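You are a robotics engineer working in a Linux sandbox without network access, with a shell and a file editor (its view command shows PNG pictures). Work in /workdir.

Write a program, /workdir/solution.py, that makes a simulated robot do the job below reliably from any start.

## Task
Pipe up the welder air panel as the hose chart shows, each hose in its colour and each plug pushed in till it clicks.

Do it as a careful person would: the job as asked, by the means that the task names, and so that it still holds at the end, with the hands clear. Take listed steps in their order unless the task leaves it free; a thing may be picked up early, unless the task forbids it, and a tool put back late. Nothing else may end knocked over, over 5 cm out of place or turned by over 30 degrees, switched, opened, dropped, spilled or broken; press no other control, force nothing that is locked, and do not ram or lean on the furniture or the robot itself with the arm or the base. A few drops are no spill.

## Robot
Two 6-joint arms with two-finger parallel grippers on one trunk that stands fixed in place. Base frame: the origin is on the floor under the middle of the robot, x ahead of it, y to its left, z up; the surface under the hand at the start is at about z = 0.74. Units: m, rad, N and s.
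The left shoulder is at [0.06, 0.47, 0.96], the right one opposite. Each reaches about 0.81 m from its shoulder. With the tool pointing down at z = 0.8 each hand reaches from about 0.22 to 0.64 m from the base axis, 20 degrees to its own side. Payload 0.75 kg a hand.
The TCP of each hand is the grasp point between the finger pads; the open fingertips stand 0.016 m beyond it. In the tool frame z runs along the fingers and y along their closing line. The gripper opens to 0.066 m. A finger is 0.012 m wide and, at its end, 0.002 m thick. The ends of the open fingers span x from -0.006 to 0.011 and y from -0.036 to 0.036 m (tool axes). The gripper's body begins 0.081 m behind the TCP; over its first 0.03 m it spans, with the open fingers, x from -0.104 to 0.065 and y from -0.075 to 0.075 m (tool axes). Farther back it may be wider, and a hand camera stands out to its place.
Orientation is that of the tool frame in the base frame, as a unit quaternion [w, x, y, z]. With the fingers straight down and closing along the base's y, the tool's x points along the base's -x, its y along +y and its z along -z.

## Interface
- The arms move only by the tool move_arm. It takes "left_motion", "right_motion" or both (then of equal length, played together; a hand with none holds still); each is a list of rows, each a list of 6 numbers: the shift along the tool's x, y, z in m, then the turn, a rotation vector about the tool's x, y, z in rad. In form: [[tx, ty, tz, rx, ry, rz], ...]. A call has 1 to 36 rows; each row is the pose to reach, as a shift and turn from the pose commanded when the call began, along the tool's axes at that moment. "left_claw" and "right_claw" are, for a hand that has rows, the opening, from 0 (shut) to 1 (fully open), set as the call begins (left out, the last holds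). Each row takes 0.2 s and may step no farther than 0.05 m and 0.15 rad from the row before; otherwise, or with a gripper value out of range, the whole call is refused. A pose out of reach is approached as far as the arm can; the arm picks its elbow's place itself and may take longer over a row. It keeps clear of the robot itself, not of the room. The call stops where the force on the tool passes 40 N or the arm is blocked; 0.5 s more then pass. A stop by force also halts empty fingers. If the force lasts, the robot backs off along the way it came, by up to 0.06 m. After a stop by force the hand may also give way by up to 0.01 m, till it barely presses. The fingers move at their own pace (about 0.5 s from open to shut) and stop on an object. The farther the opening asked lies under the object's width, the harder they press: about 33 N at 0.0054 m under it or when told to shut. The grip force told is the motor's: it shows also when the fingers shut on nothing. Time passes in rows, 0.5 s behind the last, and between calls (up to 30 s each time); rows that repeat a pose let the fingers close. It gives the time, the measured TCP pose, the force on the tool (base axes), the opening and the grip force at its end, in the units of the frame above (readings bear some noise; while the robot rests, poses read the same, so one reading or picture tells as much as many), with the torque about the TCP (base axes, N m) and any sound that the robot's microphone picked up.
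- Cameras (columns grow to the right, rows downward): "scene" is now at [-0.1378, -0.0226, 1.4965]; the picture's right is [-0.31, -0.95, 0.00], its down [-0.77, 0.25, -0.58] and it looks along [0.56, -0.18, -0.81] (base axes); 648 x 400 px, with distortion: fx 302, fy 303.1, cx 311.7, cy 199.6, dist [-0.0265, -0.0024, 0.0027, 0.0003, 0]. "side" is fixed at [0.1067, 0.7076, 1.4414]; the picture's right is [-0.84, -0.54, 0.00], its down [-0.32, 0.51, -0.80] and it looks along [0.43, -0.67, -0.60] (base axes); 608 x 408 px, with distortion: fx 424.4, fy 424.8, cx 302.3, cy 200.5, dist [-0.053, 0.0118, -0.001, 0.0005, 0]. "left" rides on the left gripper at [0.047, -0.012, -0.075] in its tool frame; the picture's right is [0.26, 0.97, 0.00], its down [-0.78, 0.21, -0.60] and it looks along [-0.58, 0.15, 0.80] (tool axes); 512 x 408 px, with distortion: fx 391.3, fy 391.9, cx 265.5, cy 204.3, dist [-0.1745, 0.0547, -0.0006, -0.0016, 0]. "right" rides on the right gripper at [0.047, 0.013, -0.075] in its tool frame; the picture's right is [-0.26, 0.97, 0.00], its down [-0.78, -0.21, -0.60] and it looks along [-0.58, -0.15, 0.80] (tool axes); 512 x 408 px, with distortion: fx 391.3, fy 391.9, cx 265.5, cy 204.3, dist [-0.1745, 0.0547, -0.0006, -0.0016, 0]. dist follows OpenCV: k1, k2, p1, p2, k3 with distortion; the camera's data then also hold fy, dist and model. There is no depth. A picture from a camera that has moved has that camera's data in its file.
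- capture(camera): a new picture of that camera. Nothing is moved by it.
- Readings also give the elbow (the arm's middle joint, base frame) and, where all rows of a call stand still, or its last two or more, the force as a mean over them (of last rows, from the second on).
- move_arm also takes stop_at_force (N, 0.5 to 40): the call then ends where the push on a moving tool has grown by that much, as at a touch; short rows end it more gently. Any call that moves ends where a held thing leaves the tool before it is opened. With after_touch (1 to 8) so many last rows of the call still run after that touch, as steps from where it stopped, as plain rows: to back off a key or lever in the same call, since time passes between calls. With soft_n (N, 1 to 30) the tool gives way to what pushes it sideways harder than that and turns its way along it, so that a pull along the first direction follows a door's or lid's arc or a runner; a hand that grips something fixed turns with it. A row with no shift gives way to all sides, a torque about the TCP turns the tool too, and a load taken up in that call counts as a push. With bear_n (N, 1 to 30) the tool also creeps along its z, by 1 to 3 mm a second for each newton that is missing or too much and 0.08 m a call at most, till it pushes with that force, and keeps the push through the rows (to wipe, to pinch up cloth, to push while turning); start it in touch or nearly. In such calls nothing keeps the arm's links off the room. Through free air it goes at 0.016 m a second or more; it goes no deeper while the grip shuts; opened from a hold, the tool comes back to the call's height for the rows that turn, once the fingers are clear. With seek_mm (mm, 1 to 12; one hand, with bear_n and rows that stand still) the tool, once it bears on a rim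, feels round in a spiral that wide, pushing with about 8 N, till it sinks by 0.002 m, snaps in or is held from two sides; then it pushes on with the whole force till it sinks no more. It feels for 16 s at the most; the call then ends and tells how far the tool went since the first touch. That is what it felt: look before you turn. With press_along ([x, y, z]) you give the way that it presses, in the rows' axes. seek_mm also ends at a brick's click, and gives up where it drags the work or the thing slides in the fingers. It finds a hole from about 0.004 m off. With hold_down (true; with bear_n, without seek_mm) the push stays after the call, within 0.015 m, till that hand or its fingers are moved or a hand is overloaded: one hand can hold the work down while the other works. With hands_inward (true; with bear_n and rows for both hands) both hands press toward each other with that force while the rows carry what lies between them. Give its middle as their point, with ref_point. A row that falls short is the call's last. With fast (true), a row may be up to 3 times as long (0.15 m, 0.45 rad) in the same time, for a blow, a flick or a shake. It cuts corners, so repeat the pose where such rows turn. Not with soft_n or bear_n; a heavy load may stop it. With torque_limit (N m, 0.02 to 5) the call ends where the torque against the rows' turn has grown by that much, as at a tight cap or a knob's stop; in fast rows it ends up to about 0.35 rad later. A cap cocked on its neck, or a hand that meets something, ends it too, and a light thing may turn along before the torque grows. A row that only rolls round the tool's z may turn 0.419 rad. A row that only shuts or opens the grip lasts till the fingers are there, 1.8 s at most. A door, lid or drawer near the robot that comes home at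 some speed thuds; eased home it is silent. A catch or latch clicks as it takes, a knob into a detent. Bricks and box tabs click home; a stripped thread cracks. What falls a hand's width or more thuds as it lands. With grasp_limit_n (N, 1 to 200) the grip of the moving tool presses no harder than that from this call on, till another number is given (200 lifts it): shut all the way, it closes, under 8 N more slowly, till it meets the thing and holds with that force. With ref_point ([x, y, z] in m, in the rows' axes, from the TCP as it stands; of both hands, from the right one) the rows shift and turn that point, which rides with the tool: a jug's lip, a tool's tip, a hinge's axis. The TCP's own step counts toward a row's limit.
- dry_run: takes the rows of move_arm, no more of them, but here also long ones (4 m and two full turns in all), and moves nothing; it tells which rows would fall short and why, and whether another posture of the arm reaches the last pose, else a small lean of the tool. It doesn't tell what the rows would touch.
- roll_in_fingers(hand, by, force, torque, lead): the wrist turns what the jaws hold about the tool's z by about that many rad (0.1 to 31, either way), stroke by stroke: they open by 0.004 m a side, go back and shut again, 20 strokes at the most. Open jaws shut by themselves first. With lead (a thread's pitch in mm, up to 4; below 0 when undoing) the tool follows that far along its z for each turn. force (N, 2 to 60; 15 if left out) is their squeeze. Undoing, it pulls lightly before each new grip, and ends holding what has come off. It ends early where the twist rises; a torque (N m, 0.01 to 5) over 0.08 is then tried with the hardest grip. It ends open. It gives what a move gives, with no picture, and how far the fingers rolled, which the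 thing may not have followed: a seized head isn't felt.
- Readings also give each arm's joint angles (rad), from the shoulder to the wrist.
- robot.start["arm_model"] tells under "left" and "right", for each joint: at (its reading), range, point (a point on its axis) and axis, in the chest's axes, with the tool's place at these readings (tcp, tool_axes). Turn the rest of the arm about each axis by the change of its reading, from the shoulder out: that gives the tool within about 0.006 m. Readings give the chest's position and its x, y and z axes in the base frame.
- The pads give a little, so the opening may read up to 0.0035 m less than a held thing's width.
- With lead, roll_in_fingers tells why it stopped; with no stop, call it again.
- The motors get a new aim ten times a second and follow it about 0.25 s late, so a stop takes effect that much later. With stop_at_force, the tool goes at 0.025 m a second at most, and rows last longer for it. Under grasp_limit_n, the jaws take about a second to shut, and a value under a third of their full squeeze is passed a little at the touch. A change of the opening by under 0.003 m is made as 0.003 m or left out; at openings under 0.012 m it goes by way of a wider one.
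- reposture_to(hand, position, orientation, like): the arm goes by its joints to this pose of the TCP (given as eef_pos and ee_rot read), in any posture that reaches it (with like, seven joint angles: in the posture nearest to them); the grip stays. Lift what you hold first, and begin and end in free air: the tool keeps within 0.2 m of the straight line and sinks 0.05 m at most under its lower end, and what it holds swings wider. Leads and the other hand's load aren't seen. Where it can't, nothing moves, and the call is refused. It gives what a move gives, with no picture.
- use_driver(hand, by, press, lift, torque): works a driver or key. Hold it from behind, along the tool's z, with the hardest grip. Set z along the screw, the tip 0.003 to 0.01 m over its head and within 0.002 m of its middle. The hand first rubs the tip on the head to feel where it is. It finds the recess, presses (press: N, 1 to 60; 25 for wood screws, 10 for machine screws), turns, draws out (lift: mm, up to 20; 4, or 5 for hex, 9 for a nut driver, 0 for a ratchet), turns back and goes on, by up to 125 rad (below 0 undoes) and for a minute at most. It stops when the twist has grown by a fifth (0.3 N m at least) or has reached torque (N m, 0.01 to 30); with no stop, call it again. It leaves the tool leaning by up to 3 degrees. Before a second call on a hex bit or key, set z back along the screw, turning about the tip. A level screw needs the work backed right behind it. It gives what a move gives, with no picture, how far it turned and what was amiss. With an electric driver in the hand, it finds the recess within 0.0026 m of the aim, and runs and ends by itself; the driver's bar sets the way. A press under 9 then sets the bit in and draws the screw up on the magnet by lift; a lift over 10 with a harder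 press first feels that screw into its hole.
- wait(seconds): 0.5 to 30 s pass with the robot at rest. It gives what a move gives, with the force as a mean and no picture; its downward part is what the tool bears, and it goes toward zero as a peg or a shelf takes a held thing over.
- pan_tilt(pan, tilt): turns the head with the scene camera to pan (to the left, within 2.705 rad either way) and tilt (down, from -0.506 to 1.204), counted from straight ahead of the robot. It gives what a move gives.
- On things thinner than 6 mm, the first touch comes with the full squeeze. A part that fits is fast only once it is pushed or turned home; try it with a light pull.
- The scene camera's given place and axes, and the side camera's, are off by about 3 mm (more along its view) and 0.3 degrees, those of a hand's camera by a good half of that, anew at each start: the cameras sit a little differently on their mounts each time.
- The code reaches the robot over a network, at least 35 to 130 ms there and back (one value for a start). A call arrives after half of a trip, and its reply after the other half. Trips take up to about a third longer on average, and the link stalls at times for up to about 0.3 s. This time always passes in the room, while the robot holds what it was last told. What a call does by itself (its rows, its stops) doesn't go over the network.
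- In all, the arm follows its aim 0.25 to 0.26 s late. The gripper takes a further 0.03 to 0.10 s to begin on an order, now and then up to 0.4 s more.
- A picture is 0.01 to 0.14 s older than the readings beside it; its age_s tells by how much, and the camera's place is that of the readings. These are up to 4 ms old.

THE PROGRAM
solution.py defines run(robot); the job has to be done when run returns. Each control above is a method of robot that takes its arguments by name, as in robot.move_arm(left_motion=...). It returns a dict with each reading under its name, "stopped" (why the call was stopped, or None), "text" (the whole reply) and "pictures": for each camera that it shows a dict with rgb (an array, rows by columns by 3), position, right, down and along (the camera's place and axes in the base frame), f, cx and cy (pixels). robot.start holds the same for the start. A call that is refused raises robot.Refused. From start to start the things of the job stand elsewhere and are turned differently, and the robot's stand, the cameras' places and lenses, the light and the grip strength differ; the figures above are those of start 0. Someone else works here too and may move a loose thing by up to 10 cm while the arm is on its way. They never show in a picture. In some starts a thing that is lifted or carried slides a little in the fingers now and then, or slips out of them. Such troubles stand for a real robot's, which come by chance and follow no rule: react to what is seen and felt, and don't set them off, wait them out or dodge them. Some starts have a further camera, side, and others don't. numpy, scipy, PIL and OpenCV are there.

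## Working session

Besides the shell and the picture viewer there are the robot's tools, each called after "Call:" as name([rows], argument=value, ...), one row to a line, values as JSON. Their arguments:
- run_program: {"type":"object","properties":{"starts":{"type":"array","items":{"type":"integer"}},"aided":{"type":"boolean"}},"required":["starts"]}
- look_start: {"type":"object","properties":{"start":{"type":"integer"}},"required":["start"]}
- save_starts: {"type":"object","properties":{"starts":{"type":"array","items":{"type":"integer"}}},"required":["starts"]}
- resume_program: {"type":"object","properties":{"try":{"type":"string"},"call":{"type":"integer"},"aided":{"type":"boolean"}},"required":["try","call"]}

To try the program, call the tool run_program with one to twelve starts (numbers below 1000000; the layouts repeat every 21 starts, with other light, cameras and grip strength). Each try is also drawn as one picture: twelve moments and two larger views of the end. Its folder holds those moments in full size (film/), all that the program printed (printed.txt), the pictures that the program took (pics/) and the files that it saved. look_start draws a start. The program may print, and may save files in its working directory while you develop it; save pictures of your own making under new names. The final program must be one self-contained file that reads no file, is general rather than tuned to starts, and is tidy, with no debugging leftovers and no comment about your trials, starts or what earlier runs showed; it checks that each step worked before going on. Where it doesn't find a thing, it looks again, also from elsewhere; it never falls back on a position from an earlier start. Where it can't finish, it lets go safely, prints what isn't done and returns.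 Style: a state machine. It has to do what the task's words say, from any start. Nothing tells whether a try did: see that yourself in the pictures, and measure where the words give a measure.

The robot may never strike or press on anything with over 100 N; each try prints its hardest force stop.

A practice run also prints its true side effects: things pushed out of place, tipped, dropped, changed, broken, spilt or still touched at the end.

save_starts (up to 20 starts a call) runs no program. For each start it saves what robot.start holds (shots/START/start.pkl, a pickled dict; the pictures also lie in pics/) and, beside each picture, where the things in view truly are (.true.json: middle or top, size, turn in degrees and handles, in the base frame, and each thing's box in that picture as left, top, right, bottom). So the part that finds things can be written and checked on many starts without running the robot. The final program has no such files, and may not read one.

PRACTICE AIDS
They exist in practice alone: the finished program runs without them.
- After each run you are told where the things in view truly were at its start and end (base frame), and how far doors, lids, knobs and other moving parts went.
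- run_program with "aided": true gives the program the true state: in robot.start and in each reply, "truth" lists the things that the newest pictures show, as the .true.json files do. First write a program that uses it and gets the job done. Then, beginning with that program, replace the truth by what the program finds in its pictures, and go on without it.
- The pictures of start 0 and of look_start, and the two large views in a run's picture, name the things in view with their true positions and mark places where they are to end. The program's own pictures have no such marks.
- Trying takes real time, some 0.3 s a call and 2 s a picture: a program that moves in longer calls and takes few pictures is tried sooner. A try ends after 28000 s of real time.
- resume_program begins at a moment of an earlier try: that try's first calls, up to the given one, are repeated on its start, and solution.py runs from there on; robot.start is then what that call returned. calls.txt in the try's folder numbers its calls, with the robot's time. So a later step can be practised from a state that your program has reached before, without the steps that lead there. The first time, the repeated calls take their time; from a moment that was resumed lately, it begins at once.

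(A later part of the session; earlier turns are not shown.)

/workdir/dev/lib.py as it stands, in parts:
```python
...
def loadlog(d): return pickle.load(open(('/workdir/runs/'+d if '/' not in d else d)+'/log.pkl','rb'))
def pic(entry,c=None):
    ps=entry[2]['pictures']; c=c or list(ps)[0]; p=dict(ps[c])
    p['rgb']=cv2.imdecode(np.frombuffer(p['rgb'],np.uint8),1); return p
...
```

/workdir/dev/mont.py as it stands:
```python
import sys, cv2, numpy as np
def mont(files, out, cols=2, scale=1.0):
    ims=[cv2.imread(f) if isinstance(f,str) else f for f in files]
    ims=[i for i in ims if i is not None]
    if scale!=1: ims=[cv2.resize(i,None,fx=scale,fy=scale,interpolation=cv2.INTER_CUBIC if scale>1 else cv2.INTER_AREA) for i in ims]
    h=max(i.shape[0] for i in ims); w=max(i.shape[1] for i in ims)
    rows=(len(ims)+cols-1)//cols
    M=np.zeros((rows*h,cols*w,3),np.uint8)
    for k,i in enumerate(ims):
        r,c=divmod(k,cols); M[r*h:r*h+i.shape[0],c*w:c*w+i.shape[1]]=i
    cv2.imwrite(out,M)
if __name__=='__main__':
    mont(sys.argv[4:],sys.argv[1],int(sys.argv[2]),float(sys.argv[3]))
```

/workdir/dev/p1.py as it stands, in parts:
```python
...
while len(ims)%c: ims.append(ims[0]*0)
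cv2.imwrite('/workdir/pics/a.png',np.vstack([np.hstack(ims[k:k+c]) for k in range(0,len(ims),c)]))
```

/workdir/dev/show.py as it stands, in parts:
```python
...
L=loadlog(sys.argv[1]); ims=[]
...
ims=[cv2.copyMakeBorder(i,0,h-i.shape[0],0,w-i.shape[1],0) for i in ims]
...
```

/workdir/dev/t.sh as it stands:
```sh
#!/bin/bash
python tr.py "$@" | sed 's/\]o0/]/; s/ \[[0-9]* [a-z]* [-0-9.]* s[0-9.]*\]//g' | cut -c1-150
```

```bash
cd /workdir/dev; ls; cat lib.py | head -60
```

```text
_alt.py
_core.py
b1.py
b2.py
b3.py
b4.py
b5.py
b6.py
b7.py
ba0.pkl
ba1.pkl
ba5.pkl
blk.pkl
blk_grid.pkl
blk_low.pkl
blk_old.pkl
blk_rel.pkl
blk_ridge.pkl
c0.py
c1.py
c2.py
c3.py
cr.py
d1.py
d2.py
e1.py
e2.py
e3.py
ed.py
f1.py
f2.py
g1.py
g2.py
g3.py
g4.py
g5.py
g6.py
g7.py
g8.py
g9.py
geo.py
h1.py
h2.py
h3.py
h4.py
i1.py
i2.py
i3.py
i4.py
k1.py
k2.py
k3.py
k4.py
k5.py
k6.py
k7.py
k8.py
k9.py
lay.py
lib.py
m1.png
m2.png
mk50.py
mont.py
o1.py
o2.py
p1.py
p2.py
p3.py
q1.py
q2.py
q3.py
q4.py
q5.py
q6.py
q7.py
r1.py
r2.py
replay.py
s1.py
s2.py
s3.py
s4.py
s5.py
s6.py
show.py
stub.py
t.sh
t1.py
t2.py
tail.py
td.py
tr.py
v1.py
v2.py
v3.py
v4.py
v5.py
v6.py
v7.py
x1.py
x2.py
x20.py
x21.py
x22.py
x3.py
x30.py
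x4.py
x40.py
x41.py
x50.py
x51.py
x52.py
z1.py
z2.py
z3.py
z4.py
z5.py
z6.py
z7.py
z8.py
z9.py
import sys,glob,pickle,time,json
sys.path.insert(0,'/workdir/dev')
import importlib.util
open('/workdir/dev/_core.py','w').write(''.join(open(f).read() for f in sorted(glob.glob('/workdir/src/[a-z]_*.py'))))
from _core import *
from mont import mont
np.set_printoptions(precision=4,suppress=True,linewidth=170)
def loadlog(d): return pickle.load(open(('/workdir/runs/'+d if '/' not in d else d)+'/log.pkl','rb'))
def pic(entry,c=None):
    ps=entry[2]['pictures']; c=c or list(ps)[0]; p=dict(ps[c])
    p['rgb']=cv2.imdecode(np.frombuffer(p['rgb'],np.uint8),1); return p
class Fake:
    def __init__(s,start): s.start=start
def bgr(view): return np.ascontiguousarray((view.rgb[...,::-1]*255).astype(np.uint8))
def draw(im,view,plug,k=1,text=None):
    pts,_,c=outline(plug,view.eye); pts=place(pose(upright(plug.axis),plug.seam),pts)
    for u,cc in zip(view.project(pts),c): cv2.circle(im,tuple(np.round(((u+.5)*k-.5)*8).astype(int)),8,(255,0,255) if cc else (255,255,0),-1,cv2.LINE_AA,3)
    cv2.putText(im,text or '%.2f'%plug.score,tuple((view.project(plug.seam)*k+[15,0]).astype(int)),0,0.5,(0,0,255),1)
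def tplugs(truth):
    out=[]
    for t in truth:
        if 'plug' in t['name']:
            a=heading(np.radians(t['yaw']+90),np.radians(90-t['tilt'])); out.append(Plug(t['name'].split()[0],np.array(t['centre'])-0.001*a,a))
    return out
def views(run):
    V=pickle.load(open('/workdir/runs/%s/views.pkl'%run,'rb'))
    class D(dict):
        def __getitem__(s,i):
            import copy; v=copy.copy(dict.__getitem__(s,i)); v.rgb=v.rgb.astype(np.float32)/255; v.smooth=cv2.GaussianBlur(v.rgb,(0,0),0.6); v.open=v.open.astype(np.float32); v.maps={}; return v
    return D(V)
def crop(view,centre,half=(70,95),k=3):
    c=np.round(centre).astype(int); im=(np.clip(view.rgb[...,::-1]*1.3,0,1)**0.75*255).astype(np.uint8)
    im=cv2.copyMakeBorder(im,200,200,200,200,0)[c[1]+200-half[1]:c[1]+200+half[1],c[0]+200-half[0]:c[0]+200+half[0]]
    im=cv2.resize(im,None,fx=k,fy=k,interpolation=cv2.INTER_CUBIC); o=c-np.array(half)
    def dot(us,col,r=8):
        for u in np.reshape(us,(-1,2)): cv2.circle(im,tuple(np.round(((u-o+.5)*k-.5)*8).astype(int).tolist()),r,col,-1,cv2.LINE_AA,3)
    return im,dot

def overlay(v,p,half=(60,85),k=3,text=''):
    im,dot=crop(v,v.project(p.at(-0.004)),half,k); pts,_,cc=outline(p,v.eye); u=v.project(place(pose(upright(p.axis),p.seam),pts)); vis=v.visible(u)
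    dot(u[vis&cc],(255,0,255),10); dot(u[vis&~cc],(255,255,0),10); dot(u[~vis],(0,0,255),6); cv2.putText(im,text,(3,16),0,0.55,(0,255,255),2); return im

def views(run):
    return pickle.load(open('/workdir/runs/%s/views.pkl'%run,'rb'))
_LOGS={}
def getview(run,i,hide=True):
    if run not in _LOGS: _LOGS[run]=(loadlog(run),views(run))
    L,V=_LOGS[run]; d=V[i]; v=View(pic(L[i])); v.frame,v.tool,v.rings=d['frame'],d['tool'],[]; panel=Panel(*d['panel'])
    for side in (-1,1): v.hide(place(v.tool,(FINGER+[0,d['gap']/2,0])*[1,side,1]),4)
    if hide:
        for c,p in d['seated']:
            for corners in panel.seated(c,p).hulls(): v.hide(corners,1)
    return v,panel,d
def noted(run,colour=None):
    import re
    out=[]; i=None
    for l in open('/workdir/runs/%s/trace.txt'%run):
        m=re.match(r'\s+#(\d+) look',l)
        if m: i=int(m.group(1))
        m=re.match(r'\s+(\*?)(\d+) (\w+) \[(\S+) (\S+) (\S+)\]/(\S+)/(\S+) s(\S+)',l)
```

```bash
cd /workdir/dev; cat show.py mont.py; cat > sh.py <<'E'
from lib import *
run=sys.argv[1]; L=loadlog(run); ims=[]
for i in map(int,sys.argv[3:]):
    p=pic(L[i]); im=np.ascontiguousarray(p['rgb'][::-1,::-1,::-1]) if list(L[i][2]['pictures'])[0]!='scene' else np.ascontiguousarray(p['rgb'][...,::-1])
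    im=cv2.resize(im,(410,326),interpolation=cv2.INTER_AREA); cv2.putText(im,'#%d'%i,(5,20),0,0.7,(0,0,255),2); ims.append(im)
c=int(sys.argv[2])
while len(ims)%c: ims.append(ims[0]*0)
cv2.imwrite('/workdir/pics/a.png',np.vstack([np.hstack(ims[k:k+c]) for k in range(0,len(ims),c)]))
E
python sh.py 028_start126 3 241 247 267 287 291 299 332 340 342
```

```text
from lib import *
# usage: show.py run out cols idx...
L=loadlog(sys.argv[1]); ims=[]
for i in sys.argv[4:]:
    im=np.ascontiguousarray(pic(L[int(i)])['rgb'][...,::-1]); cv2.putText(im,i,(5,25),0,0.8,(0,255,255),2); ims.append(im)
c=int(sys.argv[3]); h=max(i.shape[0] for i in ims); w=max(i.shape[1] for i in ims)
ims=[cv2.copyMakeBorder(i,0,h-i.shape[0],0,w-i.shape[1],0) for i in ims]
while len(ims)%c: ims.append(ims[0]*0)
cv2.imwrite('/workdir/pics/'+sys.argv[2]+'.png',np.vstack([np.hstack(ims[k:k+c]) for k in range(0,len(ims),c)]))
import sys, cv2, numpy as np
def mont(files, out, cols=2, scale=1.0):
    ims=[cv2.imread(f) if isinstance(f,str) else f for f in files]
    ims=[i for i in ims if i is not None]
    if scale!=1: ims=[cv2.resize(i,None,fx=scale,fy=scale,interpolation=cv2.INTER_CUBIC if scale>1 else cv2.INTER_AREA) for i in ims]
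    h=max(i.shape[0] for i in ims); w=max(i.shape[1] for i in ims)
    rows=(len(ims)+cols-1)//cols
    M=np.zeros((rows*h,cols*w,3),np.uint8)
    for k,i in enumerate(ims):
        r,c=divmod(k,cols); M[r*h:r*h+i.shape[0],c*w:c*w+i.shape[1]]=i
    cv2.imwrite(out,M)
if __name__=='__main__':
    mont(sys.argv[4:],sys.argv[1],int(sys.argv[2]),float(sys.argv[3]))
```

View /workdir/pics/a.png

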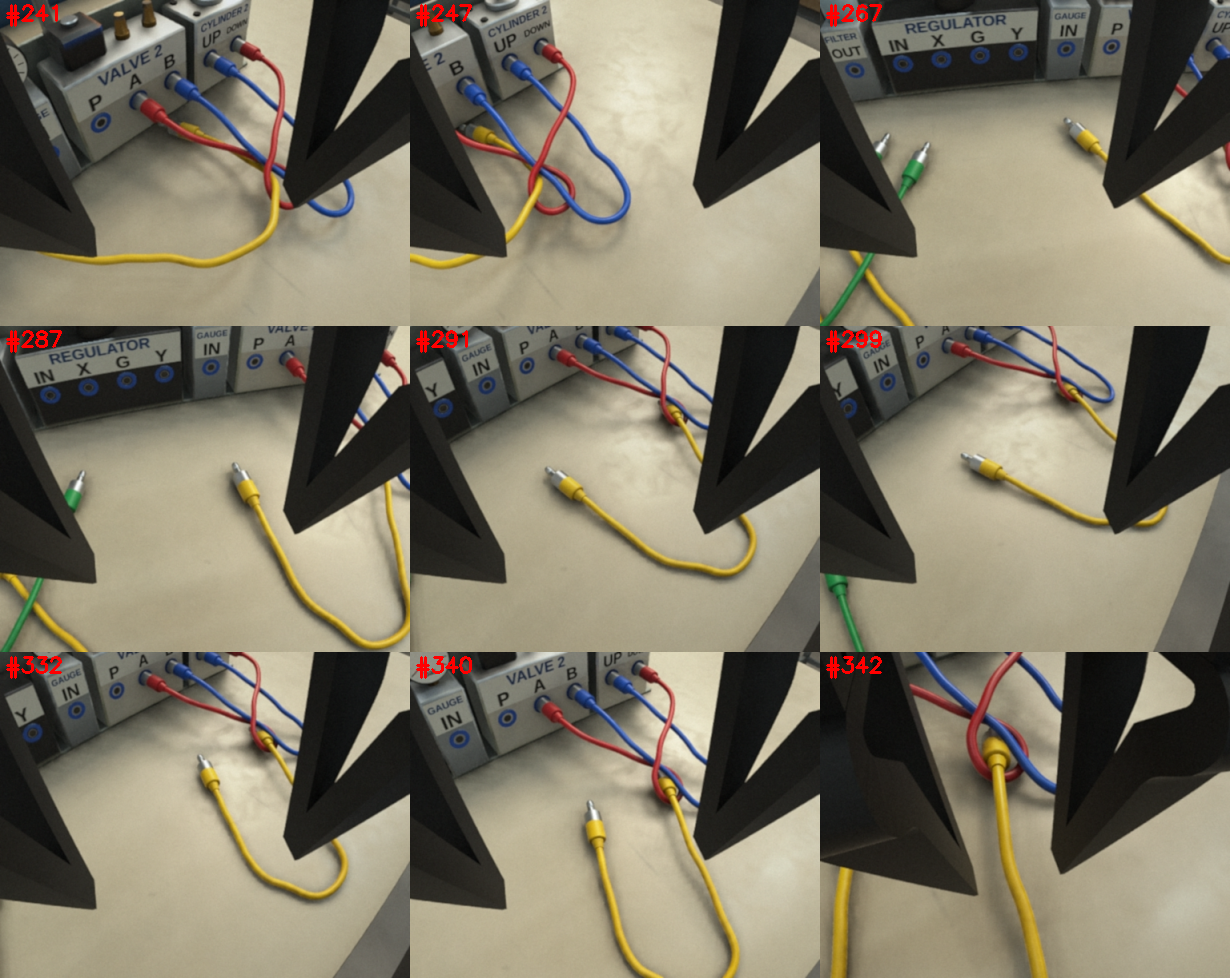

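```bash
cd /workdir/dev; for s in 124 125 127 128 129 131 133; do echo == $s; ./t.sh 028_start$s | grep -v INSPECT | sed 's/ \[none\]//g' | awk '{print substr($0,1,125)}' | grep -B1 -A1 '^ \(!\|RECALL\|SET_DOWN\|SEEK\)' | grep -v '^--' | sed 's/ #[0-9]*//; s/{.*}//'; done
```

```text
== 124
black5 t=451 l 0.85 r-0.12 k-0.2 o32 c7.4 at [-48 137 9]/47/-15 s0.84 g14.6 
 !t=495 insert: the plug did not find its hole
 SET_DOWN black5 t=497 g24.3
black5 t=514 l 0.55 c0.0 at [-97 170 8]/77/-7 s0.82 g14.6 
red1 t=765 l 0.65 r-0.06 c4.2 at [-40 356 7]/25/0 s0.97 g14.9 
 !t=798 plan: there is no room for the fingers x3
blue3 t=813 l 0.00 c0.3 at [-134 508 7]/5/-9 s0.82 leash 97 >[-140 488 8] g4.6
blue0 t=842 l 0.25 o21 c20.4 at [-142 506 5]/0/0 s0.77 >[-63 471 8]o1 g5.9
 !t=842 grasp: the fingers closed to 5.9 mm
blue0 t=865 l b-1 0.75 o21 c15.8 at [-113 493 7]/-14/8 s0.85 >[-55 461 8]o1 g6.7
 !t=865 grasp: the fingers closed to 6.7 mm
blue0 t=894 l 0.45 r0.12 o21 c14.3 at [-87 472 7]/-32/8 s0.88 >[-48 451 8]o1 g0.0
 !t=894 grasp: the fingers closed to 0.0 mm
blue3 t=921 l 0.00 c0.0 at [-60 496 5]/8/0 s0.98 leash 97 >[-140 488 8] g4.1
== 125
yellow11 t=593 r 0.55 r-0.06 c1.0 at [-115 -263 8]/-49/-0 s0.94 >[-40 -261 8]o1 g15.0 
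 RECALL yellow9 t=627
yellow11 t=636 r 0.55 c0.1 at [-12 -171 49]/1/1 s0.87 RECALLED g15.0 <#452   heard: pop> 
 SET_DOWN yellow11 t=645
yellow11 t=658 r 0.00 c0.0 at [-129 -129 8]/-3/-1 s0.79 leash 97 >[-140 -272 8] g4.4
yellow9 t=738 r 0.65 k0.2 o32 c1.6 at [-49 -299 8]/-38/-0 s0.92 g15.0 
 !t=775 plan: there is no room for the fingers x2
blue14 t=787 r 0.00 c0.3 at [-141 -448 8]/-2/0 s0.96 leash 85 >[-140 -328 8] g4.8
== 127
yellow11 t=350 r 0.65 r-0.12 c1.6 at [-151 -227 8]/13/1 s0.97 >[-39 -261 8]o1 g15.0 
 RECALL yellow9 t=381
yellow11 t=390 r 0.55 c0.0 at [-11 -171 50]/-1/-1 s0.88 RECALLED g14.6 
 SET_DOWN yellow11 t=400
yellow11 t=413 r 0.00 c0.1 at [-119 -189 8]/14/1 s1.00 leash 109 >[-140 -288 8] g4.4
red2 t=603 l 0.65 r0.06 c1.2 at [-77 372 6]/8/1 s0.99 >[-55 365 8] g15.0 
 RECALL red1 t=638
red2 t=646 l 0.55 r0.24 c0.5 at [-12 255 49]/-0/1 s0.86 RECALLED g15.0 
 SET_DOWN red2 t=656
red2 t=676 l 0.00 c0.9 at [-162 412 7]/40/2 s1.00 leash 61 >[-140 408 8] g0.0
 !t=676 grasp: the fingers closed to 0.0 mm
red2 t=693 l 0.00 c0.0 at [-130 371 6]/25/2 s1.00 leash 97 >[-140 408 8] g4.4
== 128
red2 t=226 l 0.55 c0.0 at [-67 315 7]/10/1 s0.98 >[-40 345 8] g14.6 
 RECALL red1 t=254
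red2 t=261 l 0.55 c0.0 at [-11 255 50]/-1/-1 s0.86 RECALLED g14.4 
 SET_DOWN red2 t=270
red2 t=284 l 0.00 c0.0 at [-120 332 7]/12/-0 s0.96 leash 103 >[-140 168 8] g0.0
 !t=284 grasp: the fingers closed to 0.0 mm
red2 t=304 l 0.00 c0.0 at [-161 440 8]/46/1 s0.89 leash 103 >[-140 168 8] g0.0
 !t=304 grasp: the fingers closed to 0.0 mm
red2 t=321 l 0.00 c0.0 at [-112 421 8]/30/2 s1.01 leash 91 >[-140 168 8] g4.6
blue3 t=477 l 0.55 c0.0 at [-141 122 6]/16/2 s0.98 >[-71 83 8]o1 g14.9 
 RECALL blue0 t=509
blue3 t=517 l 0.55 c0.0 at [-11 213 49]/-0/-1 s0.91 RECALLED g14.9 
 SET_DOWN blue3 t=527
blue3 t=541 l 0.00 c0.1 at [-120 202 7]/-13/2 s0.95 leash 85 >[-140 88 8] g4.1
blue13 t=1041 r b-1 0.85 c4.1 at [-97 -364 8]/-7/0 s0.87 >[-71 -385 8] g14.6 
 RECALL blue14 t=1076
blue13 t=1084 r 0.65 r-0.24 c1.5 at [-10 -255 50]/1/-1 s0.83 RECALLED g14.6 
 SET_DOWN blue13 t=1094
blue13 t=1107 r 0.00 c0.0 at [-114 -208 8]/40/1 s1.01 leash 103 >[-140 -312 8] g4.6
red15 t=1225 r b-1 0.85 c4.6 at [-102 -413 8]/5/1 s0.88 >[-55 -461 8]o1 g14.6 
 RECALL red12 t=1259
red15 t=1267 r 0.35 c3.0 at [-11 -351 50]/1/-1 s0.85 RECALLED g14.8 
 SET_DOWN red15 t=1278
red15 t=1288 r 0.00 c0.0 at [-66 -401 8]/-1/1 s0.81 leash 103 >[-140 -488 8] g4.6
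== 129
yellow7 t=121 l 0.00 c0.1 at [-140 158 7]/8/1 s1.01 leash 109 >[-140 248 8] g4.6
 !t=152 plan: there is no room for the fingers x2
black6 t=172 l 0.50 c3.0 at [-37 -115 7]/-39/1 s0.84 leash 115 >[-140 192 8] g4.8
green10 t=239 r 0.55 r0.12 c7.1 at [-143 -20 7]/-27/1 s0.91 >[-48 -17 8] g14.9 
 RECALL green8 t=271
green10 t=278 r 0.55 c0.0 at [-11 -117 49]/0/1 s0.83 RECALLED g14.9 
 SET_DOWN green10 t=288
green10 t=303 r 0.00 c0.0 at [-142 -77 7]/31/-3 s0.96 leash 103 >[-140 -32 8] g3.6
green8 t=579 r 0.85 r-0.12 o21 c20.7 at [-32 91 8]/48/1 s0.90 >[-48 79 8]o1 g14.9 
 RECALL green10 t=610
green8 t=619 r 0.65 r0.24 c1.0 at [-15 -21 50]/-0/-1 s0.87 RECALLED g14.4 
 SET_DOWN green8 t=628
green8 t=659 l 0.50 c3.3 at [-42 -1 7]/-1/1 s0.86 leash 115 >[-140 72 8] g5.0
== 131
yellow9 t=690 r 0.65 r0.12 o21 c5.5 at [-43 -245 8]/-51/-0 s0.82 g0.0
 !t=690 grasp: the fingers closed to 0.0 mm
 RECALL yellow9 t=708
yellow11 t=716 r 0.55 r-0.24 c0.5 at [-12 -171 49]/0/0 s0.87 RECALLED g14.7 
 SET_DOWN yellow11 t=728
yellow11 t=741 r 0.00 c0.0 at [-122 -128 8]/-7/1 s0.95 leash 103 >[-140 -272 8] g4.5
red15 t=927 r 0.35 c3.7 at [-67 -657 6]/-35/0 s0.99 >[-71 -481 9]o1 g14.4 
 RECALL red12 t=967
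red15 t=976 r 0.35 c3.0 at [-11 -351 49]/0/-1 s0.82 RECALLED g14.7 
 SET_DOWN red15 t=986
red15 t=1003 r 0.00 c0.2 at [-20 -404 7]/-3/0 s0.99 leash 115 >[-140 -488 9] g4.5
== 133
black6 t=248 l 0.55 c0.0 at [-76 -34 8]/-0/1 s0.88 >[-55 -47 8]o1 g14.7 
 RECALL black5 t=284
black6 t=294 l 0.55 c0.0 at [-13 63 50]/0/-1 s0.66 RECALLED g14.5 
 SET_DOWN black6 t=304
black6 t=319 l 0.00 c0.1 at [-118 -20 8]/1/0 s0.95 leash 109 >[-140 248 8] g4.5
green8 t=354 l 0.55 r-0.06 c0.9 at [-166 -33 7]/31/1 s0.99 >[-48 -121 8] g15.0 
 RECALL green10 t=389
green8 t=397 l 0.65 r-0.24 c0.7 at [-13 -20 50]/-1/-1 s0.86 RECALLED g14.5 
 SET_DOWN green8 t=407
green8 t=429 r 0.00 c0.1 at [-125 -38 8]/4/1 s0.97 leash 109 >[-140 -112 8] g4.5
red2 t=870 l b-1 0.85 c3.7 at [-76 308 8]/-24/-0 s0.91 >[-32 335 9] g14.7 
 RECALL red1 t=906
red2 t=914 l 0.45 c1.3 at [-11 255 49]/1/0 s0.84 RECALLED g14.7 
 SET_DOWN red2 t=925
red2 t=937 l 0.00 c0.0 at [-126 210 8]/-4/-0 s1.00 leash 97 >[-140 392 9] g4.7
blue0 t=1050 l b-1 0.75 r0.06 o21 c10.0 at [-135 488 7]/3/0 s0.86 >[-55 461 9]o1 g14.7 
 RECALL blue3 t=1120
blue0 t=1128 l 0.55 r0.24 c3.3 at [-12 352 49]/1/1 s0.85 RECALLED g15.0 
 SET_DOWN blue0 t=1138
blue0 t=1152 l 0.00 c0.1 at [-126 278 7]/-2/-2 s0.99 leash 91 >[-140 472 9] g4.3
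```

```bash
cd /workdir/dev; cat mk50.py x51.py; cat /workdir/src/b_plug.py | sed -n '150,341p'
```

```text
from lib import *
run,hand=sys.argv[1],sys.argv[2]; body=open(sys.argv[3]).read()
st=loadlog(run)[0][2]
am=json.loads(json.dumps(st['arm_model'],default=lambda a:np.asarray(a).tolist()))
s=''.join(open(f).read() for f in sorted(glob.glob('/workdir/src/[a-z]_*.py')))
s+='''
_AM=%r
_CHEST=%r
_HAND=%r
def _arm(robot):
    a=Arm.__new__(Arm); a.robot,a.hand=robot,_HAND; a.side=1 if _HAND=='left' else -1
    a.chain=Chain(_AM[_HAND],_CHEST,a.side); a.calibration=a.held=None; a.clicked=False
    a.take(robot.start); a.aim,a.astray=a.resting(a.joints),True
    return a
'''%(am,list(st['chest position']),hand)+body
open('/workdir/solution.py','w').write(s); compile(s,'s','exec')
def run(robot):
    arm=_arm(robot); tip=np.linalg.inv(arm.tool)[:3,:3]@np.array([0.035,0,0])+GRIP
    x0=arm.tool[:3,3].copy()
    def show(t,r): print(t,'heard',r.get('heard'),'|',str(r['stopped'])[:18],np.round((arm.tool[:3,3]-x0)*1000,1),np.round(arm.force,1),round(arm.gap*1000,1),[l for l in r['text'].split(chr(10)) if 'stops so' in l])
    origin,lead=arm.tool,arm.lead
    print('give 40', (arm.chain.forward(arm.joints+arm.give(40*AHEAD,tip))-arm.tool)[:3,3]*1000)
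    for f in (24,32,41):
        show('push %d'%f,arm.slide(shifted(origin,7*MM*AHEAD),lead+arm.give(f*AHEAD,tip),True))
        if arm.clicked: return
    for f in (45,48,48,52,52,56,60):
        show('push %d'%f,arm.slide(shifted(origin,((arm.tool-origin)[0,3]+1*MM)*AHEAD),lead+arm.give(f*AHEAD,tip),True))
        if arm.clicked: break
                                              slopes.T @ (trust * miss) + pull * values)
    plug = build(values)
    plug.score = np.sum(np.sqrt(weights) / (1 + (miss / (0.8 + 0.15 * MM / pixel)) ** 4)) / max(seen.sum(), 30)
    return plug


def fit_held(view, expected):
    """The plug between the fingers, in tool axes; expected is about where it should be."""
    guess, axes = expected.moved(view.tool), view.tool[:3, :3] @ expected.axes()
    starts = [guess]
    for pitch in np.radians(np.arange(-27, 28, 9)):
        def build(trials):
            return guess.seam + trials @ axes.T, np.tile(axes @ heading(0, pitch), (len(trials), 1))

        starts.append(climb(view, expected.colour, build, np.zeros(3), [10 * MM, 3 * MM, 6 * MM]))
    for _ in range(3):
        fits = [fit_plug(view, start, axes, guess.seam, [5 * MM, 1.5 * MM, 3 * MM, 0.15, 0.02]) for start in starts]
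        best = max(fits, key=lambda plug: plug.score - 0.15 * np.linalg.norm(plug.axis - guess.axis))
        if best.score > 0.76:
            break
        sight = unit(best.seam - view.eye)
        starts = [best] + [Plug(best.colour, best.seam + depth * MM * sight, turn(pitch * axes[:, 1]) @ best.axis)
                           for depth in (-8, -3, 3, 8) for pitch in (-0.1, 0, 0.1)]
    return best.moved(np.linalg.inv(view.tool))


def sleeve_spots(view, colour, panel):
    """Points over the bench that are well inside a patch of this colour, as the middle of a sleeve is."""
    inside = cv2.morphologyEx((view.colour(colour) > 0.5).astype(np.uint8), cv2.MORPH_CLOSE, np.ones((3, 3), np.uint8))
    depth = cv2.distanceTransform(inside, cv2.DIST_L2, 5) * view.open
    grid = np.mgrid[-0.42:-0.005:4 * MM, -0.76:0.76:4 * MM, -PORT_HEIGHT:0].reshape(3, -1).T
    spots = place(panel.frame, grid + PLUG_RADIUS * UP)
    distances = np.linalg.norm(spots - view.eye, axis=1)
    thickness = sample(depth, view.project(spots)) * distances / view.focal[0]
    return spots[(thickness > 3.5 * MM) & (distances < 0.6)]


def fit_lying(view, plug):
    """Fits a plug that is expected to lie on the bench about here; its score is for edges and colours together."""
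    middle = np.append(plug.seam[:2], REST_Z)
    plug = fit_plug(view, plug, upright(unit(plug.axis * [1, 1, 0])), middle, [0.02, 0.02, 1.5 * MM, 0.06, 0.3])
    plug.score = 0.65 * plug.score + 0.35 * plug_score(view, plug.colour, plug.seam[None], plug.axis[None])[0]
    return plug


def refit(view, plug):
    """The best fit close to a guess."""
    shifts = MM * np.array([(0, 0, 0), (-4, 0, 0), (4, 0, 0), (0, -3, 0), (0, 3, 0), (-3, 0, 4), (3, 0, 4)])
    fits = [fit_lying(view, plug.moved(pose(position=shift))) for shift in shifts @ upright(plug.axis).T]
    return max(fits, key=lambda fit: fit.score)


def guess_plugs(view, colour, panel):
    """Rough poses of plugs on the bench, from the patches of their colour."""
    spots, yaws = sleeve_spots(view, colour, panel), np.radians(np.arange(0, 360, 15))
    if len(spots) == 0:
        return
    scores = np.array([plug_score(view, colour, spots - SLEEVE_END / 2 * axis, axis[None]) for axis in heading(yaws)])
    for _ in range(14):
        way, best = np.unravel_index(scores.argmax(), scores.shape)
        if scores[way, best] < 0.15:
            return
        ground, ray = spots[best], unit(spots[best] - view.eye)
        scores[np.ix_(np.cos(yaws - yaws[way]) > 0, np.linalg.norm(spots - ground, axis=1) < 13 * MM)] = 0

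        def build(trials):
            axes = heading(trials[:, 3], trials[:, 4])
            middles = ground + np.outer(trials[:, 2] / ray[2], ray) + trials[:, :2] @ np.eye(3)[:2]
            return middles - SLEEVE_END / 2 * axes, axes

        for spans in ([4 * MM, 4 * MM, 0, 0.25, 0], [4 * MM, 4 * MM, 9 * MM, 0.25, 0.2]):
            yield climb(view, colour, build, np.array([0, 0, 0, yaws[way], 0]), spans)


def distinct(plugs, likeness):
    """The plugs, best first, without those that lie in the place of a better one and point at least this much alike."""
    kept = []
    for plug in sorted(plugs, key=lambda plug: -plug.score):
        if all(np.linalg.norm(plug.at(-9 * MM) - other.at(-9 * MM)) > 13 * MM or plug.axis @ other.axis < likeness
               for other in kept):
            kept.append(plug)
    return kept


def find_plugs(view, colour, panel, hints=()):
    """The loose plugs of this colour that the picture shows, the surest first; hints are where some were before.

    A plug counts for more, the better a hose is seen to run from its boot.
    """
    plugs = [fit_lying(view, guess) for guess in guess_plugs(view, colour, panel) if guess.score > 0.25]
    plugs += [refit(view, hint) for hint in hints if view.visible(view.project(hint.seam))]
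    plugs = distinct([plug for plug in plugs if plug.score > 0.42], 0.5)
    plugs = [refit(view, plug) if plug.score < 0.72 else plug for plug in plugs]
    for plug in plugs:
        strand = trace_hose([view], plug, 0.048)
        plug.score += np.clip(np.mean((strand[:, 4] - 0.45) * view.visible(view.project(strand[:, :3]))) / 2, -0.1, 0.08)
    return [plug for plug in distinct(plugs, -1) if plug.score > (0.6 if colour == "black" else 0.55)
            and panel.local(np.array([plug.at(TIP), plug.at(-0.04)]))[:, 0].max() < 14 * MM]


def find_in_port(view, colour, panel, port):
    """The plug of this colour that sticks in a port, however deep, or None."""
    home, axes = panel.seated(colour, port), panel.frame[:3, :3]
    if not view.visible(view.project(home.seam)):
        return None

    def build(trials):
        return home.seam + trials @ axes.T, np.tile(home.axis, (len(trials), 1))

    starts = [climb(view, colour, build, np.array([-4 * MM, 0, 0]), [9 * MM, 4 * MM, 2 * MM])]
    starts += [Plug(colour, home.at(along * MM), home.axis) for along in (0, -4, -8)]
    plug = max((fit_plug(view, start, axes, home.seam, [0.01, 3 * MM, 1.5 * MM, 0.03, 0.03]) for start in starts),
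               key=lambda fit: fit.score)
    depth, sideways, rise = (plug.seam - home.seam) @ axes
    plausible = -SEATED_DEPTH < depth < 4 * MM and np.hypot(sideways, rise) < 3.5 * MM
    tinted = colour == "black" or plug_score(view, colour, plug.seam[None], plug.axis[None])[0] > 0.25
    return plug if plausible and tinted and plug.score > 0.5 else None


def ridge(views, colour, points, yaws):
    """How well the pictures show a hose that runs through each of these points with its heading."""
    offsets = np.array([0, 1.5, -1.5, 6.5, -6.5])[:, None, None] * MM * heading(yaws + np.pi / 2)
    total, count = 0.0015, 0.01
    for view in views:
        pixels = view.project(points + offsets)
        shades, seen = sample(view.colour(colour), pixels), view.visible(pixels[0])
        total, count = total + seen * (shades[:3].mean(0) - 0.4 * shades[3:].sum(0)), count + seen
    return total / count


def trace_hose(views, plug, length):
    """Follows the hose this far from a plug's boot, over the bench or sagging from a port.

    Gives a row for each step: the point, the heading toward the plug, and how well the hose shows there.
    """
    start, floor = plug.at(BOOT_END), TABLE_Z + HOSE_RADIUS
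    rise = start[2] - floor
    reach, climbs = 0.2 if rise > 0.027 else 0.04, (0, -2, 2) if len(views) > 1 else (0,)
    bends, climbs = np.array(list(itertools.product((0, -0.06, 0.06, -0.14, 0.14, -0.24, 0.24, -0.36, 0.36), climbs))).T
    sags = np.diff(rise * np.maximum(1 - (np.arange(length / HOSE_STEP + 0.5) * HOSE_STEP / reach) ** 2, 0))
    paths, scores = np.array([[[*start, np.arctan2(plug.axis[1], plug.axis[0]), 1]]]), np.zeros(1)
    for sag, stiffness in zip(sags, np.interp(np.arange(len(sags)) * HOSE_STEP, (0.1, 0.14), (9, 2))):
        yaws = (paths[:, -1, 3, None] + bends).ravel()
        points = np.repeat(paths[:, -1, :3], len(bends), axis=0) - HOSE_STEP * heading(yaws)
        points[:, 2] = np.maximum(points[:, 2] + sag + np.tile(climbs * MM, len(paths)), floor)
        shown = ridge(views, plug.colour, points, yaws)
        trials = (scores[:, None] - stiffness * bends ** 2 - 0.04 * climbs ** 2).ravel() + shown
        order = np.argsort(-trials)
        cells = np.round(np.column_stack([points[order] / [2 * MM, 2 * MM, 4 * MM], yaws[order] / 0.1]))
        kept = order[np.sort(np.unique(cells, axis=0, return_index=True)[1])[:300]]
        rows = np.column_stack([points, yaws, shown])[kept]
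        paths, scores = np.concatenate([paths[kept // len(bends)], rows[:, None]], axis=1), trials[kept]
    return paths[0, 1:]


def find_strands(views, panel, centre, colours):
    """Spots low over the bench around centre at which all pictures that show them have a hose of one of these colours."""
    grid = np.mgrid[-0.14:0.06:4 * MM, -0.1:0.1:4 * MM, HOSE_RADIUS:0.018:5 * MM].reshape(3, -1).T
    spots = grid + np.append(centre[:2], TABLE_Z)
    shown, agreed = np.zeros(len(spots), bool), {colour: np.ones(len(spots), bool) for colour in colours}
    for view in views:
        pixels = view.project(spots)
        behind = view.eye + (spots - view.eye) * (view.eye[2] - TABLE_Z) / np.maximum(view.eye[2] - spots[:, 2:], MM)
        seen = view.visible(pixels) & (panel.local(behind)[:, 0] < -8 * MM)
        shown |= seen
        tinted = np.max([view.colour(colour) for colour in COLOURS if colour != "black"], axis=0)
        shadows = ndimage.maximum_filter(tinted, int(14 * MM * view.focal[0] / np.linalg.norm(view.eye - centre)))
        for colour in colours:
            shade = view.colour(colour) - (0.06 + shadows if colour == "black" else 0)
            agreed[colour] &= ~seen | (sample(ndimage.maximum_filter(shade, 3), pixels) > 0.6)
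    return spots[shown & (sum(agreed.values()) > 0)]


def find_stray(view, colour, panel):
    """Where the picture shows a hose of this colour on the bench to the panel's sides, as rows of point and heading."""
    corners = itertools.product((0, PANEL_DEPTH), (-PANEL_END, PANEL_END), (-PORT_HEIGHT, PANEL_TOP - PORT_HEIGHT))
    view = copy.deepcopy(view)
    view.hide(place(panel.frame, list(corners)), 2)
    grid = np.mgrid[-0.3:0.26:2 * MM, -BENCH_END:BENCH_END:2 * MM, -PORT_HEIGHT:0].reshape(3, -1).T
    spots = place(panel.frame, grid[np.abs(grid[:, 1]) > PANEL_END] + HOSE_RADIUS * UP)
    spots = spots[sample(view.colour(colour) * view.open, view.project(spots)) > 0.6]
    yaws = np.radians(np.arange(0, 180, 12))
    shown = np.array([np.min([ridge([view], colour, spots + along * MM * heading(yaw), np.full(len(spots), yaw))
                              for along in (-8, -4, 0, 4, 8)], axis=0) for yaw in yaws])
    rows = []
    while shown.max(initial=0) > 0.62:
        way, best = np.unravel_index(shown.argmax(), shown.shape)
        rows.append([*spots[best], yaws[way]])
        shown[:, np.linalg.norm(spots - spots[best], axis=1) < 12 * MM] = 0
    return np.reshape(rows, (-1, 4))
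```

```bash
cd /workdir; cat src/c_arm.py | sed -n '95,318p'
```

```text
            rows = np.concatenate([3 * port + np.arange(3) for port in rings])
            readings = np.concatenate([ring[0] for ring in rings.values()])
            noise, values = block_diag(*[ring[1] for ring in rings.values()]), prior
            for _ in range(3):
                slopes = jacobian(expected, values)[rows]
                surprise = readings - expected(values)[rows] + slopes @ (values - prior)
                weight = np.linalg.inv(slopes @ spread @ slopes.T + noise)
                values = prior + spread @ slopes.T @ weight @ surprise
            return surprise @ weight @ surprise, slopes, weight, surprise

        panel = self.panel
        seen = [(spot[0], measure_ring(view, panel, place(panel.frame, np.append(0, spot))))
                for spot in spot_rings(view, panel)]
        seen = [(across, ring) for across, ring in seen if ring is not None]
        namings = set()
        for shift in np.arange(-0.05, 0.051, 0.004):
            misses = np.abs(np.array([across + shift for across, _ in seen])[:, None] - Panel.SIDEWAYS)
            namings.add(tuple((k, row.argmin()) for k, row in enumerate(misses) if row.min() < 0.012))
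        fits = []
        for naming in namings - {()}:
            rings = {port: seen[k][1] for k, port in naming}
            cost, *rest = fit(rings)
            if cost < 25 + 8 * len(rings):
                fits.append((cost - 20 * len(rings), rings, rest))
        if not fits:
            return []
        _, rings, (slopes, weight, surprise) = min(fits, key=lambda entry: entry[0])
        gain = self.spread[:, slots] @ slopes.T @ weight
        self.state = self.state + gain @ surprise
        self.spread = self.spread - gain @ slopes @ self.spread[slots]
        return sorted(rings)


class Arm:
    """One arm: what it reads, where it truly is, what it holds, and moves in true poses."""

    # How far each joint gives way to a torque, in rad per N m.
    GIVE = np.array([4.7, 3.6, 2.5, 16, 4.5, 30]) * 1e-3

    def __init__(self, robot, hand):
        self.robot, self.hand = robot, hand
        self.side = 1 if hand == "left" else -1
        self.chain = Chain(robot.start["arm_model"][hand], robot.start["chest position"], self.side)
        self.calibration = self.held = None
        self.clicked = False
        self.take(robot.start)
        self.aim, self.astray = self.read, True
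        self.mount = np.linalg.inv(self.read) @ View(robot.start["pictures"][hand]).frame

    def take(self, reply):
        w, x, y, z = reply[self.hand + "_ee_rot"]
        self.branch = 1 if reply[self.hand + "_joint angles"][5] > 0 else -1
        self.read = pose(Rotation.from_quat([x, y, z, w]).as_matrix(), reply[self.hand + "_eef_pos"])
        self.gap, self.clock = reply[self.hand + "_finger_gap"], reply["clock"]
        self.force = np.array(reply[self.hand + "_ft_force"])
        self.listen(reply)

    def listen(self, reply):
        """Notes whether a plug has clicked home, and has not popped out again."""
        heard = str(reply.get("heard"))
        self.clicked = (self.clicked or "snap" in heard or "click" in heard) and "pop" not in heard

    @property
    def joints(self):
        return self.chain.inverse(self.read, self.branch)

    @property
    def errors(self):
        return np.zeros(6) if self.calibration is None else self.calibration.errors(self)

    @property
    def tool(self):
        return self.chain.forward(self.joints + self.errors)

    def lags(self, joints):
        """How far friction and weight make each joint trail its aim when it rises and when it falls."""
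        lever = self.chain.upper * np.sin(joints[1] + self.chain.crank)
        return 1e-3 * np.array([[4, 1 - 25 * lever, 0.5, 2, 5, 1.5], [-4, -24 - 95 * lever, -11.5, -2, -4, -1.5]])

    def give(self, force, point):
        """How far each joint gives way when this point of the tool presses with this force."""
        return self.GIVE * (force @ jacobian(lambda joints: place(self.chain.forward(joints), point), self.joints + self.errors))

    def solve(self, goal, branch):
        """The joint readings at which the tool is truly at goal, or None if the arm works badly there."""
        joints = self.chain.inverse(goal, branch)
        if joints is None:
            return None
        joints = joints - self.errors
        inside = np.all((joints > self.chain.low + 0.04) & (joints < self.chain.high - 0.04))
        return joints if inside and joints[2] > 0.6 and branch * joints[4] > 0.2 and abs(joints[3]) < 2.5 else None

    def resting(self, joints):
        """The pose to command so that the arm comes to rest at these joint readings."""
        return self.chain.forward(joints + self.lags(joints).mean(0))

    def jump(self, joints):
        """Goes to a posture by the joints, after which the commanded pose is known exactly."""
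        if joints is None:
            raise Trouble("the pose is out of reach")
        aim = self.resting(joints)
        x, y, z, w = Rotation.from_matrix(aim[:3, :3]).as_quat().tolist()
        reply = self.robot.reposture_to(hand=self.hand, position=aim[:3, 3].tolist(), orientation=[w, x, y, z],
                                        like=np.insert(joints, 2, 0).tolist())
        self.take(reply)
        self.aim, self.astray = aim, False
        if reply["stopped"]:
            self.aim, self.astray = self.resting(self.joints), True
            raise Trouble("the arm was stopped: " + str(reply["stopped"]))

    def send(self, aims, opening=None):
        """Commands read poses, one a row."""
        steps = [np.linalg.inv(self.aim) @ aim for aim in aims]
        order = {self.hand + "_motion": [np.append(step[:3, 3], turn_vector(step[:3, :3])).tolist() for step in steps]}
        if opening is not None:
            order[self.hand + "_claw"] = float(np.clip(opening / FULL_OPENING, 0, 1))
        reply = self.robot.move_arm(**order)
        self.take(reply)
        self.aim = aims[-1]
        if "now the measured one" in reply["text"]:
            self.aim, self.astray = self.resting(self.joints), True
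        return reply

    @property
    def lead(self):
        """How far each joint's aim is ahead of it now."""
        return self.chain.inverse(self.aim, self.branch) - self.joints

    def slide(self, goal, lead, pulse=False):
        """One short step to a true pose with this lead, which is exact while no joint turns back.

        A pulse stays there for a moment only and takes the step back.
        """
        joints = self.chain.inverse(goal, self.branch)
        if joints is None:
            raise Trouble("the pose is out of reach")
        aim = self.chain.forward(joints - self.errors + lead)
        aims = [between(self.aim, aim, share) for share in shares(self.aim, aim, 0.04, 0.12)]
        return self.send(aims + [aim, aim] + aims[::-1] + [self.aim] if pulse else aims)

    def grip(self, opening):
        self.send([self.aim] * 2, opening)

    def path(self, goals, step):
        """Joint angles along straight lines through true poses; bad stretches are bridged by the joints."""
        stations, tool = [self.joints], self.tool
        for goal in goals:
            for share in shares(tool, goal, step, 0.12):
                joints = self.solve(between(tool, goal, share), self.branch)
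                if joints is not None:
                    count = int(np.abs(joints - stations[-1]).max() / 0.2) + 1
                    stations += list(np.linspace(stations[-1], joints, count + 1)[1:])
            tool = goal
        if joints is None:
            raise Trouble("the pose is out of reach")
        return stations

    def move(self, goals, step=0.028, opening=None):
        """Moves the tool through true poses, leading each joint by its lag."""
        stations = self.path(goals, step)
        way, aims = np.zeros(6), [self.aim]
        for before, joints in zip(stations, stations[1:]):
            way = np.where(np.abs(joints - before) > 7e-4, np.sign(joints - before), way)
            rising, falling = self.lags(joints)
            aim = self.chain.forward(joints + (rising * (1 + way) + falling * (1 - way)) / 2)
            aims += [between(aims[-1], aim, share) for share in shares(aims[-1], aim, 0.048, 0.145)]
        for first in range(1, len(aims), 36):
            reply = self.send(aims[first:first + 36], opening)
            if reply["stopped"]:
                break
        return reply

    def travel(self, goals, **options):
        """A move through free air, which has to arrive."""
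        reply = self.move(goals, **options)
        if reply["stopped"]:
            raise Trouble("the move was stopped: " + str(reply["stopped"]))
        if np.linalg.norm((self.tool - goals[-1])[:3, 3]) > 0.02:
            self.astray = True
            raise Trouble("the hand did not arrive")

    def feel(self, goals):
        """Goes down through true poses in short steps, until the fingers stand on something."""
        for goal in goals:
            before = self.aim
            self.slide(goal, self.lead)
            if self.force[2] > 9 or self.astray:
                break
        if self.force[2] > 9 and not self.astray:
            self.send([before])

    def look(self, hidden=()):
        """A picture from the hand's camera, placed where it truly is, with these plugs blanked out.

        It also measures how the held plug lies between the fingers.
        """
        reply = self.robot.capture(camera=self.hand)
        self.listen(reply)
        view = View(reply["pictures"][self.hand])
        self.read = view.frame @ np.linalg.inv(self.mount)
        self.calibration.fade(self)
        view.tool, view.frame = self.calibration.frames(self)
        for side in (-1, 1):
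            view.hide(place(view.tool, (FINGER + [0, self.gap / 2, 0]) * [1, side, 1]), 4)
        held = [] if self.held is None else [fit_held(view, self.held).moved(view.tool)]
        view.bare = view.open.copy()
        for plug in held + list(hidden):
            for corners in plug.hulls():
                view.hide(corners, 1)
        before = view.frame
        view.rings = self.calibration.learn(self, view)
        view.tool, view.frame = self.calibration.frames(self)
        for plug in held:
            self.held = plug.moved(np.linalg.inv(view.tool) @ view.frame @ np.linalg.inv(before))
        return view


def shares(first, second, step, angle):
    """Equal parts of the way between two poses, none longer than step or turning more than angle."""
    spin = np.linalg.norm(turn_vector(first[:3, :3].T @ second[:3, :3]))
    count = int(np.ceil(max(np.linalg.norm((second - first)[:3, 3]) / step, spin / angle, 1e-6)))
    return np.arange(1, count + 1) / count
```

```bash
cd /workdir; sed -n '1,94p' src/c_arm.py; sed -n '275,292p' runs/028_start126/calls.txt | cut -c1-160; ls runs | grep -v _start | head; ls runs | grep '^02[345]'
```

```text
# ---------------------------------------------------------------- the arms

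class Chain:
    """The kinematics of one arm: swing, lift and elbow, then a wrist of twist, bend and spin."""

    USED = [0, 1, 3, 4, 5, 6]

    def __init__(self, model, chest, side):
        points = np.vstack([model["point"], model["tcp"]])[[1, 3, 5, 7]] + chest
        self.signs = np.array([-side, 1, 1, -side, 1, -side])
        self.low, self.high = np.array(model["range"])[self.USED].T
        self.shoulder = points[0]
        self.upper, self.fore, self.hand = np.linalg.norm(np.diff(points, axis=0), axis=1)
        upper = (points[1] - points[0]) @ turn(UP * self.signs[0] * model["at"][0])
        self.crank = np.arctan2(upper[0], upper[2]) - model["at"][1]

    def forward(self, joints):
        swing, lift, elbow, twist, bend, spin = joints * self.signs
        base = turn(UP * swing)
        upper, fore = base @ turn(LEFT * (lift + self.crank)), base @ turn(LEFT * (lift + elbow))
        axes = fore @ turn(UP * twist) @ turn(LEFT * bend) @ turn(UP * spin)
        return pose(axes, self.shoulder + self.upper * upper[:, 2] + self.fore * fore[:, 2] + self.hand * axes[:, 2])

    def inverse(self, tool, branch):
        """The joint angles for a tool pose with the wrist bent to this side (1 or -1), or None."""
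        wrist = tool[:3, 3] - self.hand * tool[:3, 2] - self.shoulder
        span = np.linalg.norm(wrist)
        if not 0.05 < span < self.upper + self.fore:
            return None
        swing, slope = np.arctan2(wrist[1], wrist[0]), np.arccos(wrist[2] / span)
        excess = (self.upper ** 2 - self.fore ** 2) / span
        lift = slope - np.arccos((span + excess) / (2 * self.upper)) - self.crank
        pitch = slope + np.arccos((span - excess) / (2 * self.fore))
        rest = (turn(UP * swing) @ turn(LEFT * pitch)).T @ tool[:3, :3]
        twist = np.arctan2(branch * rest[1, 2], branch * rest[0, 2])
        spin = np.arctan2(branch * rest[2, 1], -branch * rest[2, 0])
        bend = branch * np.arccos(np.clip(rest[2, 2], -1, 1))
        return self.signs * [swing, lift, pitch - lift, twist, bend, spin]


class Calibration:
    """A Kalman filter over the panel's place and, per arm, its joints' errors and its camera's seat.

    A joint's error is a lasting zero and a play that changes as the arm moves.
    """

    PANEL = np.array([8 * MM, 7 * MM, 0.012, 0.5 * MM])
    ZEROS = np.array([0.025, 0.01, 0.01, 0.05, 0.04, 0.05])
    PLAY = np.array([0.0015, 0.0015, 0.0015, 0.003, 0.003, 0.003])
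    SEAT = np.array([2 * MM] * 3 + [0.003] * 3)

    def __init__(self, panel):
        self.state = np.concatenate([panel, np.zeros(36)])
        self.spread = np.diag(np.concatenate([self.PANEL] + [self.ZEROS, self.PLAY, self.SEAT] * 2) ** 2)
        self.postures = dict.fromkeys(HANDS, np.zeros(6))

    @property
    def panel(self):
        return Panel(*self.state[:4])

    @staticmethod
    def slots(arm):
        return np.append(np.arange(4), 4 + 18 * HANDS.index(arm.hand) + np.arange(18))

    def errors(self, arm):
        return self.state[self.slots(arm)[4:16]].reshape(2, 6).sum(0)

    def frames(self, arm, values=None):
        """The true poses of the arm's tool and camera."""
        values = self.state[self.slots(arm)] if values is None else values
        tool = arm.chain.forward(arm.joints + values[4:10] + values[10:16])
        return tool, tool @ pose(turn(values[19:22]), values[16:19]) @ arm.mount

    def fade(self, arm):
        """Forgets the play as far as the arm has moved since its last picture."""
        kept = 0.95 * np.exp(-np.linalg.norm(arm.joints - self.postures[arm.hand]) / 0.5)
        play = self.slots(arm)[10:16]
        self.postures[arm.hand] = arm.joints
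        self.state[play] *= kept
        self.spread[play] *= kept
        self.spread[:, play] *= kept
        self.spread[play, play] += (1 - kept ** 2) * self.PLAY ** 2

    def learn(self, arm, view):
        """Learns from the rings in a hand picture; gives the ports whose rings it has used."""
        slots = self.slots(arm)
        prior, spread = self.state[slots], self.spread[np.ix_(slots, slots)]

        def expected(values):
            ports, camera = Panel(*values[:4]).ports, self.frames(arm, values)[1]
            distances = np.linalg.norm(ports - camera[:3, 3], axis=1)
            return np.column_stack([view.project(ports, camera), np.log(distances)]).ravel()

        def fit(rings):
275 403.1 s move_arm
276 403.9 s move_arm
277 404.7 s move_arm
278 405.5 s move_arm
279 406.4 s move_arm
280 407.2 s move_arm
281 408.4 s move_arm
282 412.4 s move_arm
283 416.7 s move_arm
284 417.9 s move_arm
285 419.7 s move_arm
286 420.8 s move_arm
287 420.9 s capture
288 424.2 s move_arm
289 424.3 s capture
290 429.4 s move_arm
291 429.5 s capture
292 433.6 s move_arm
023_start111
024_start111
025_start111
```

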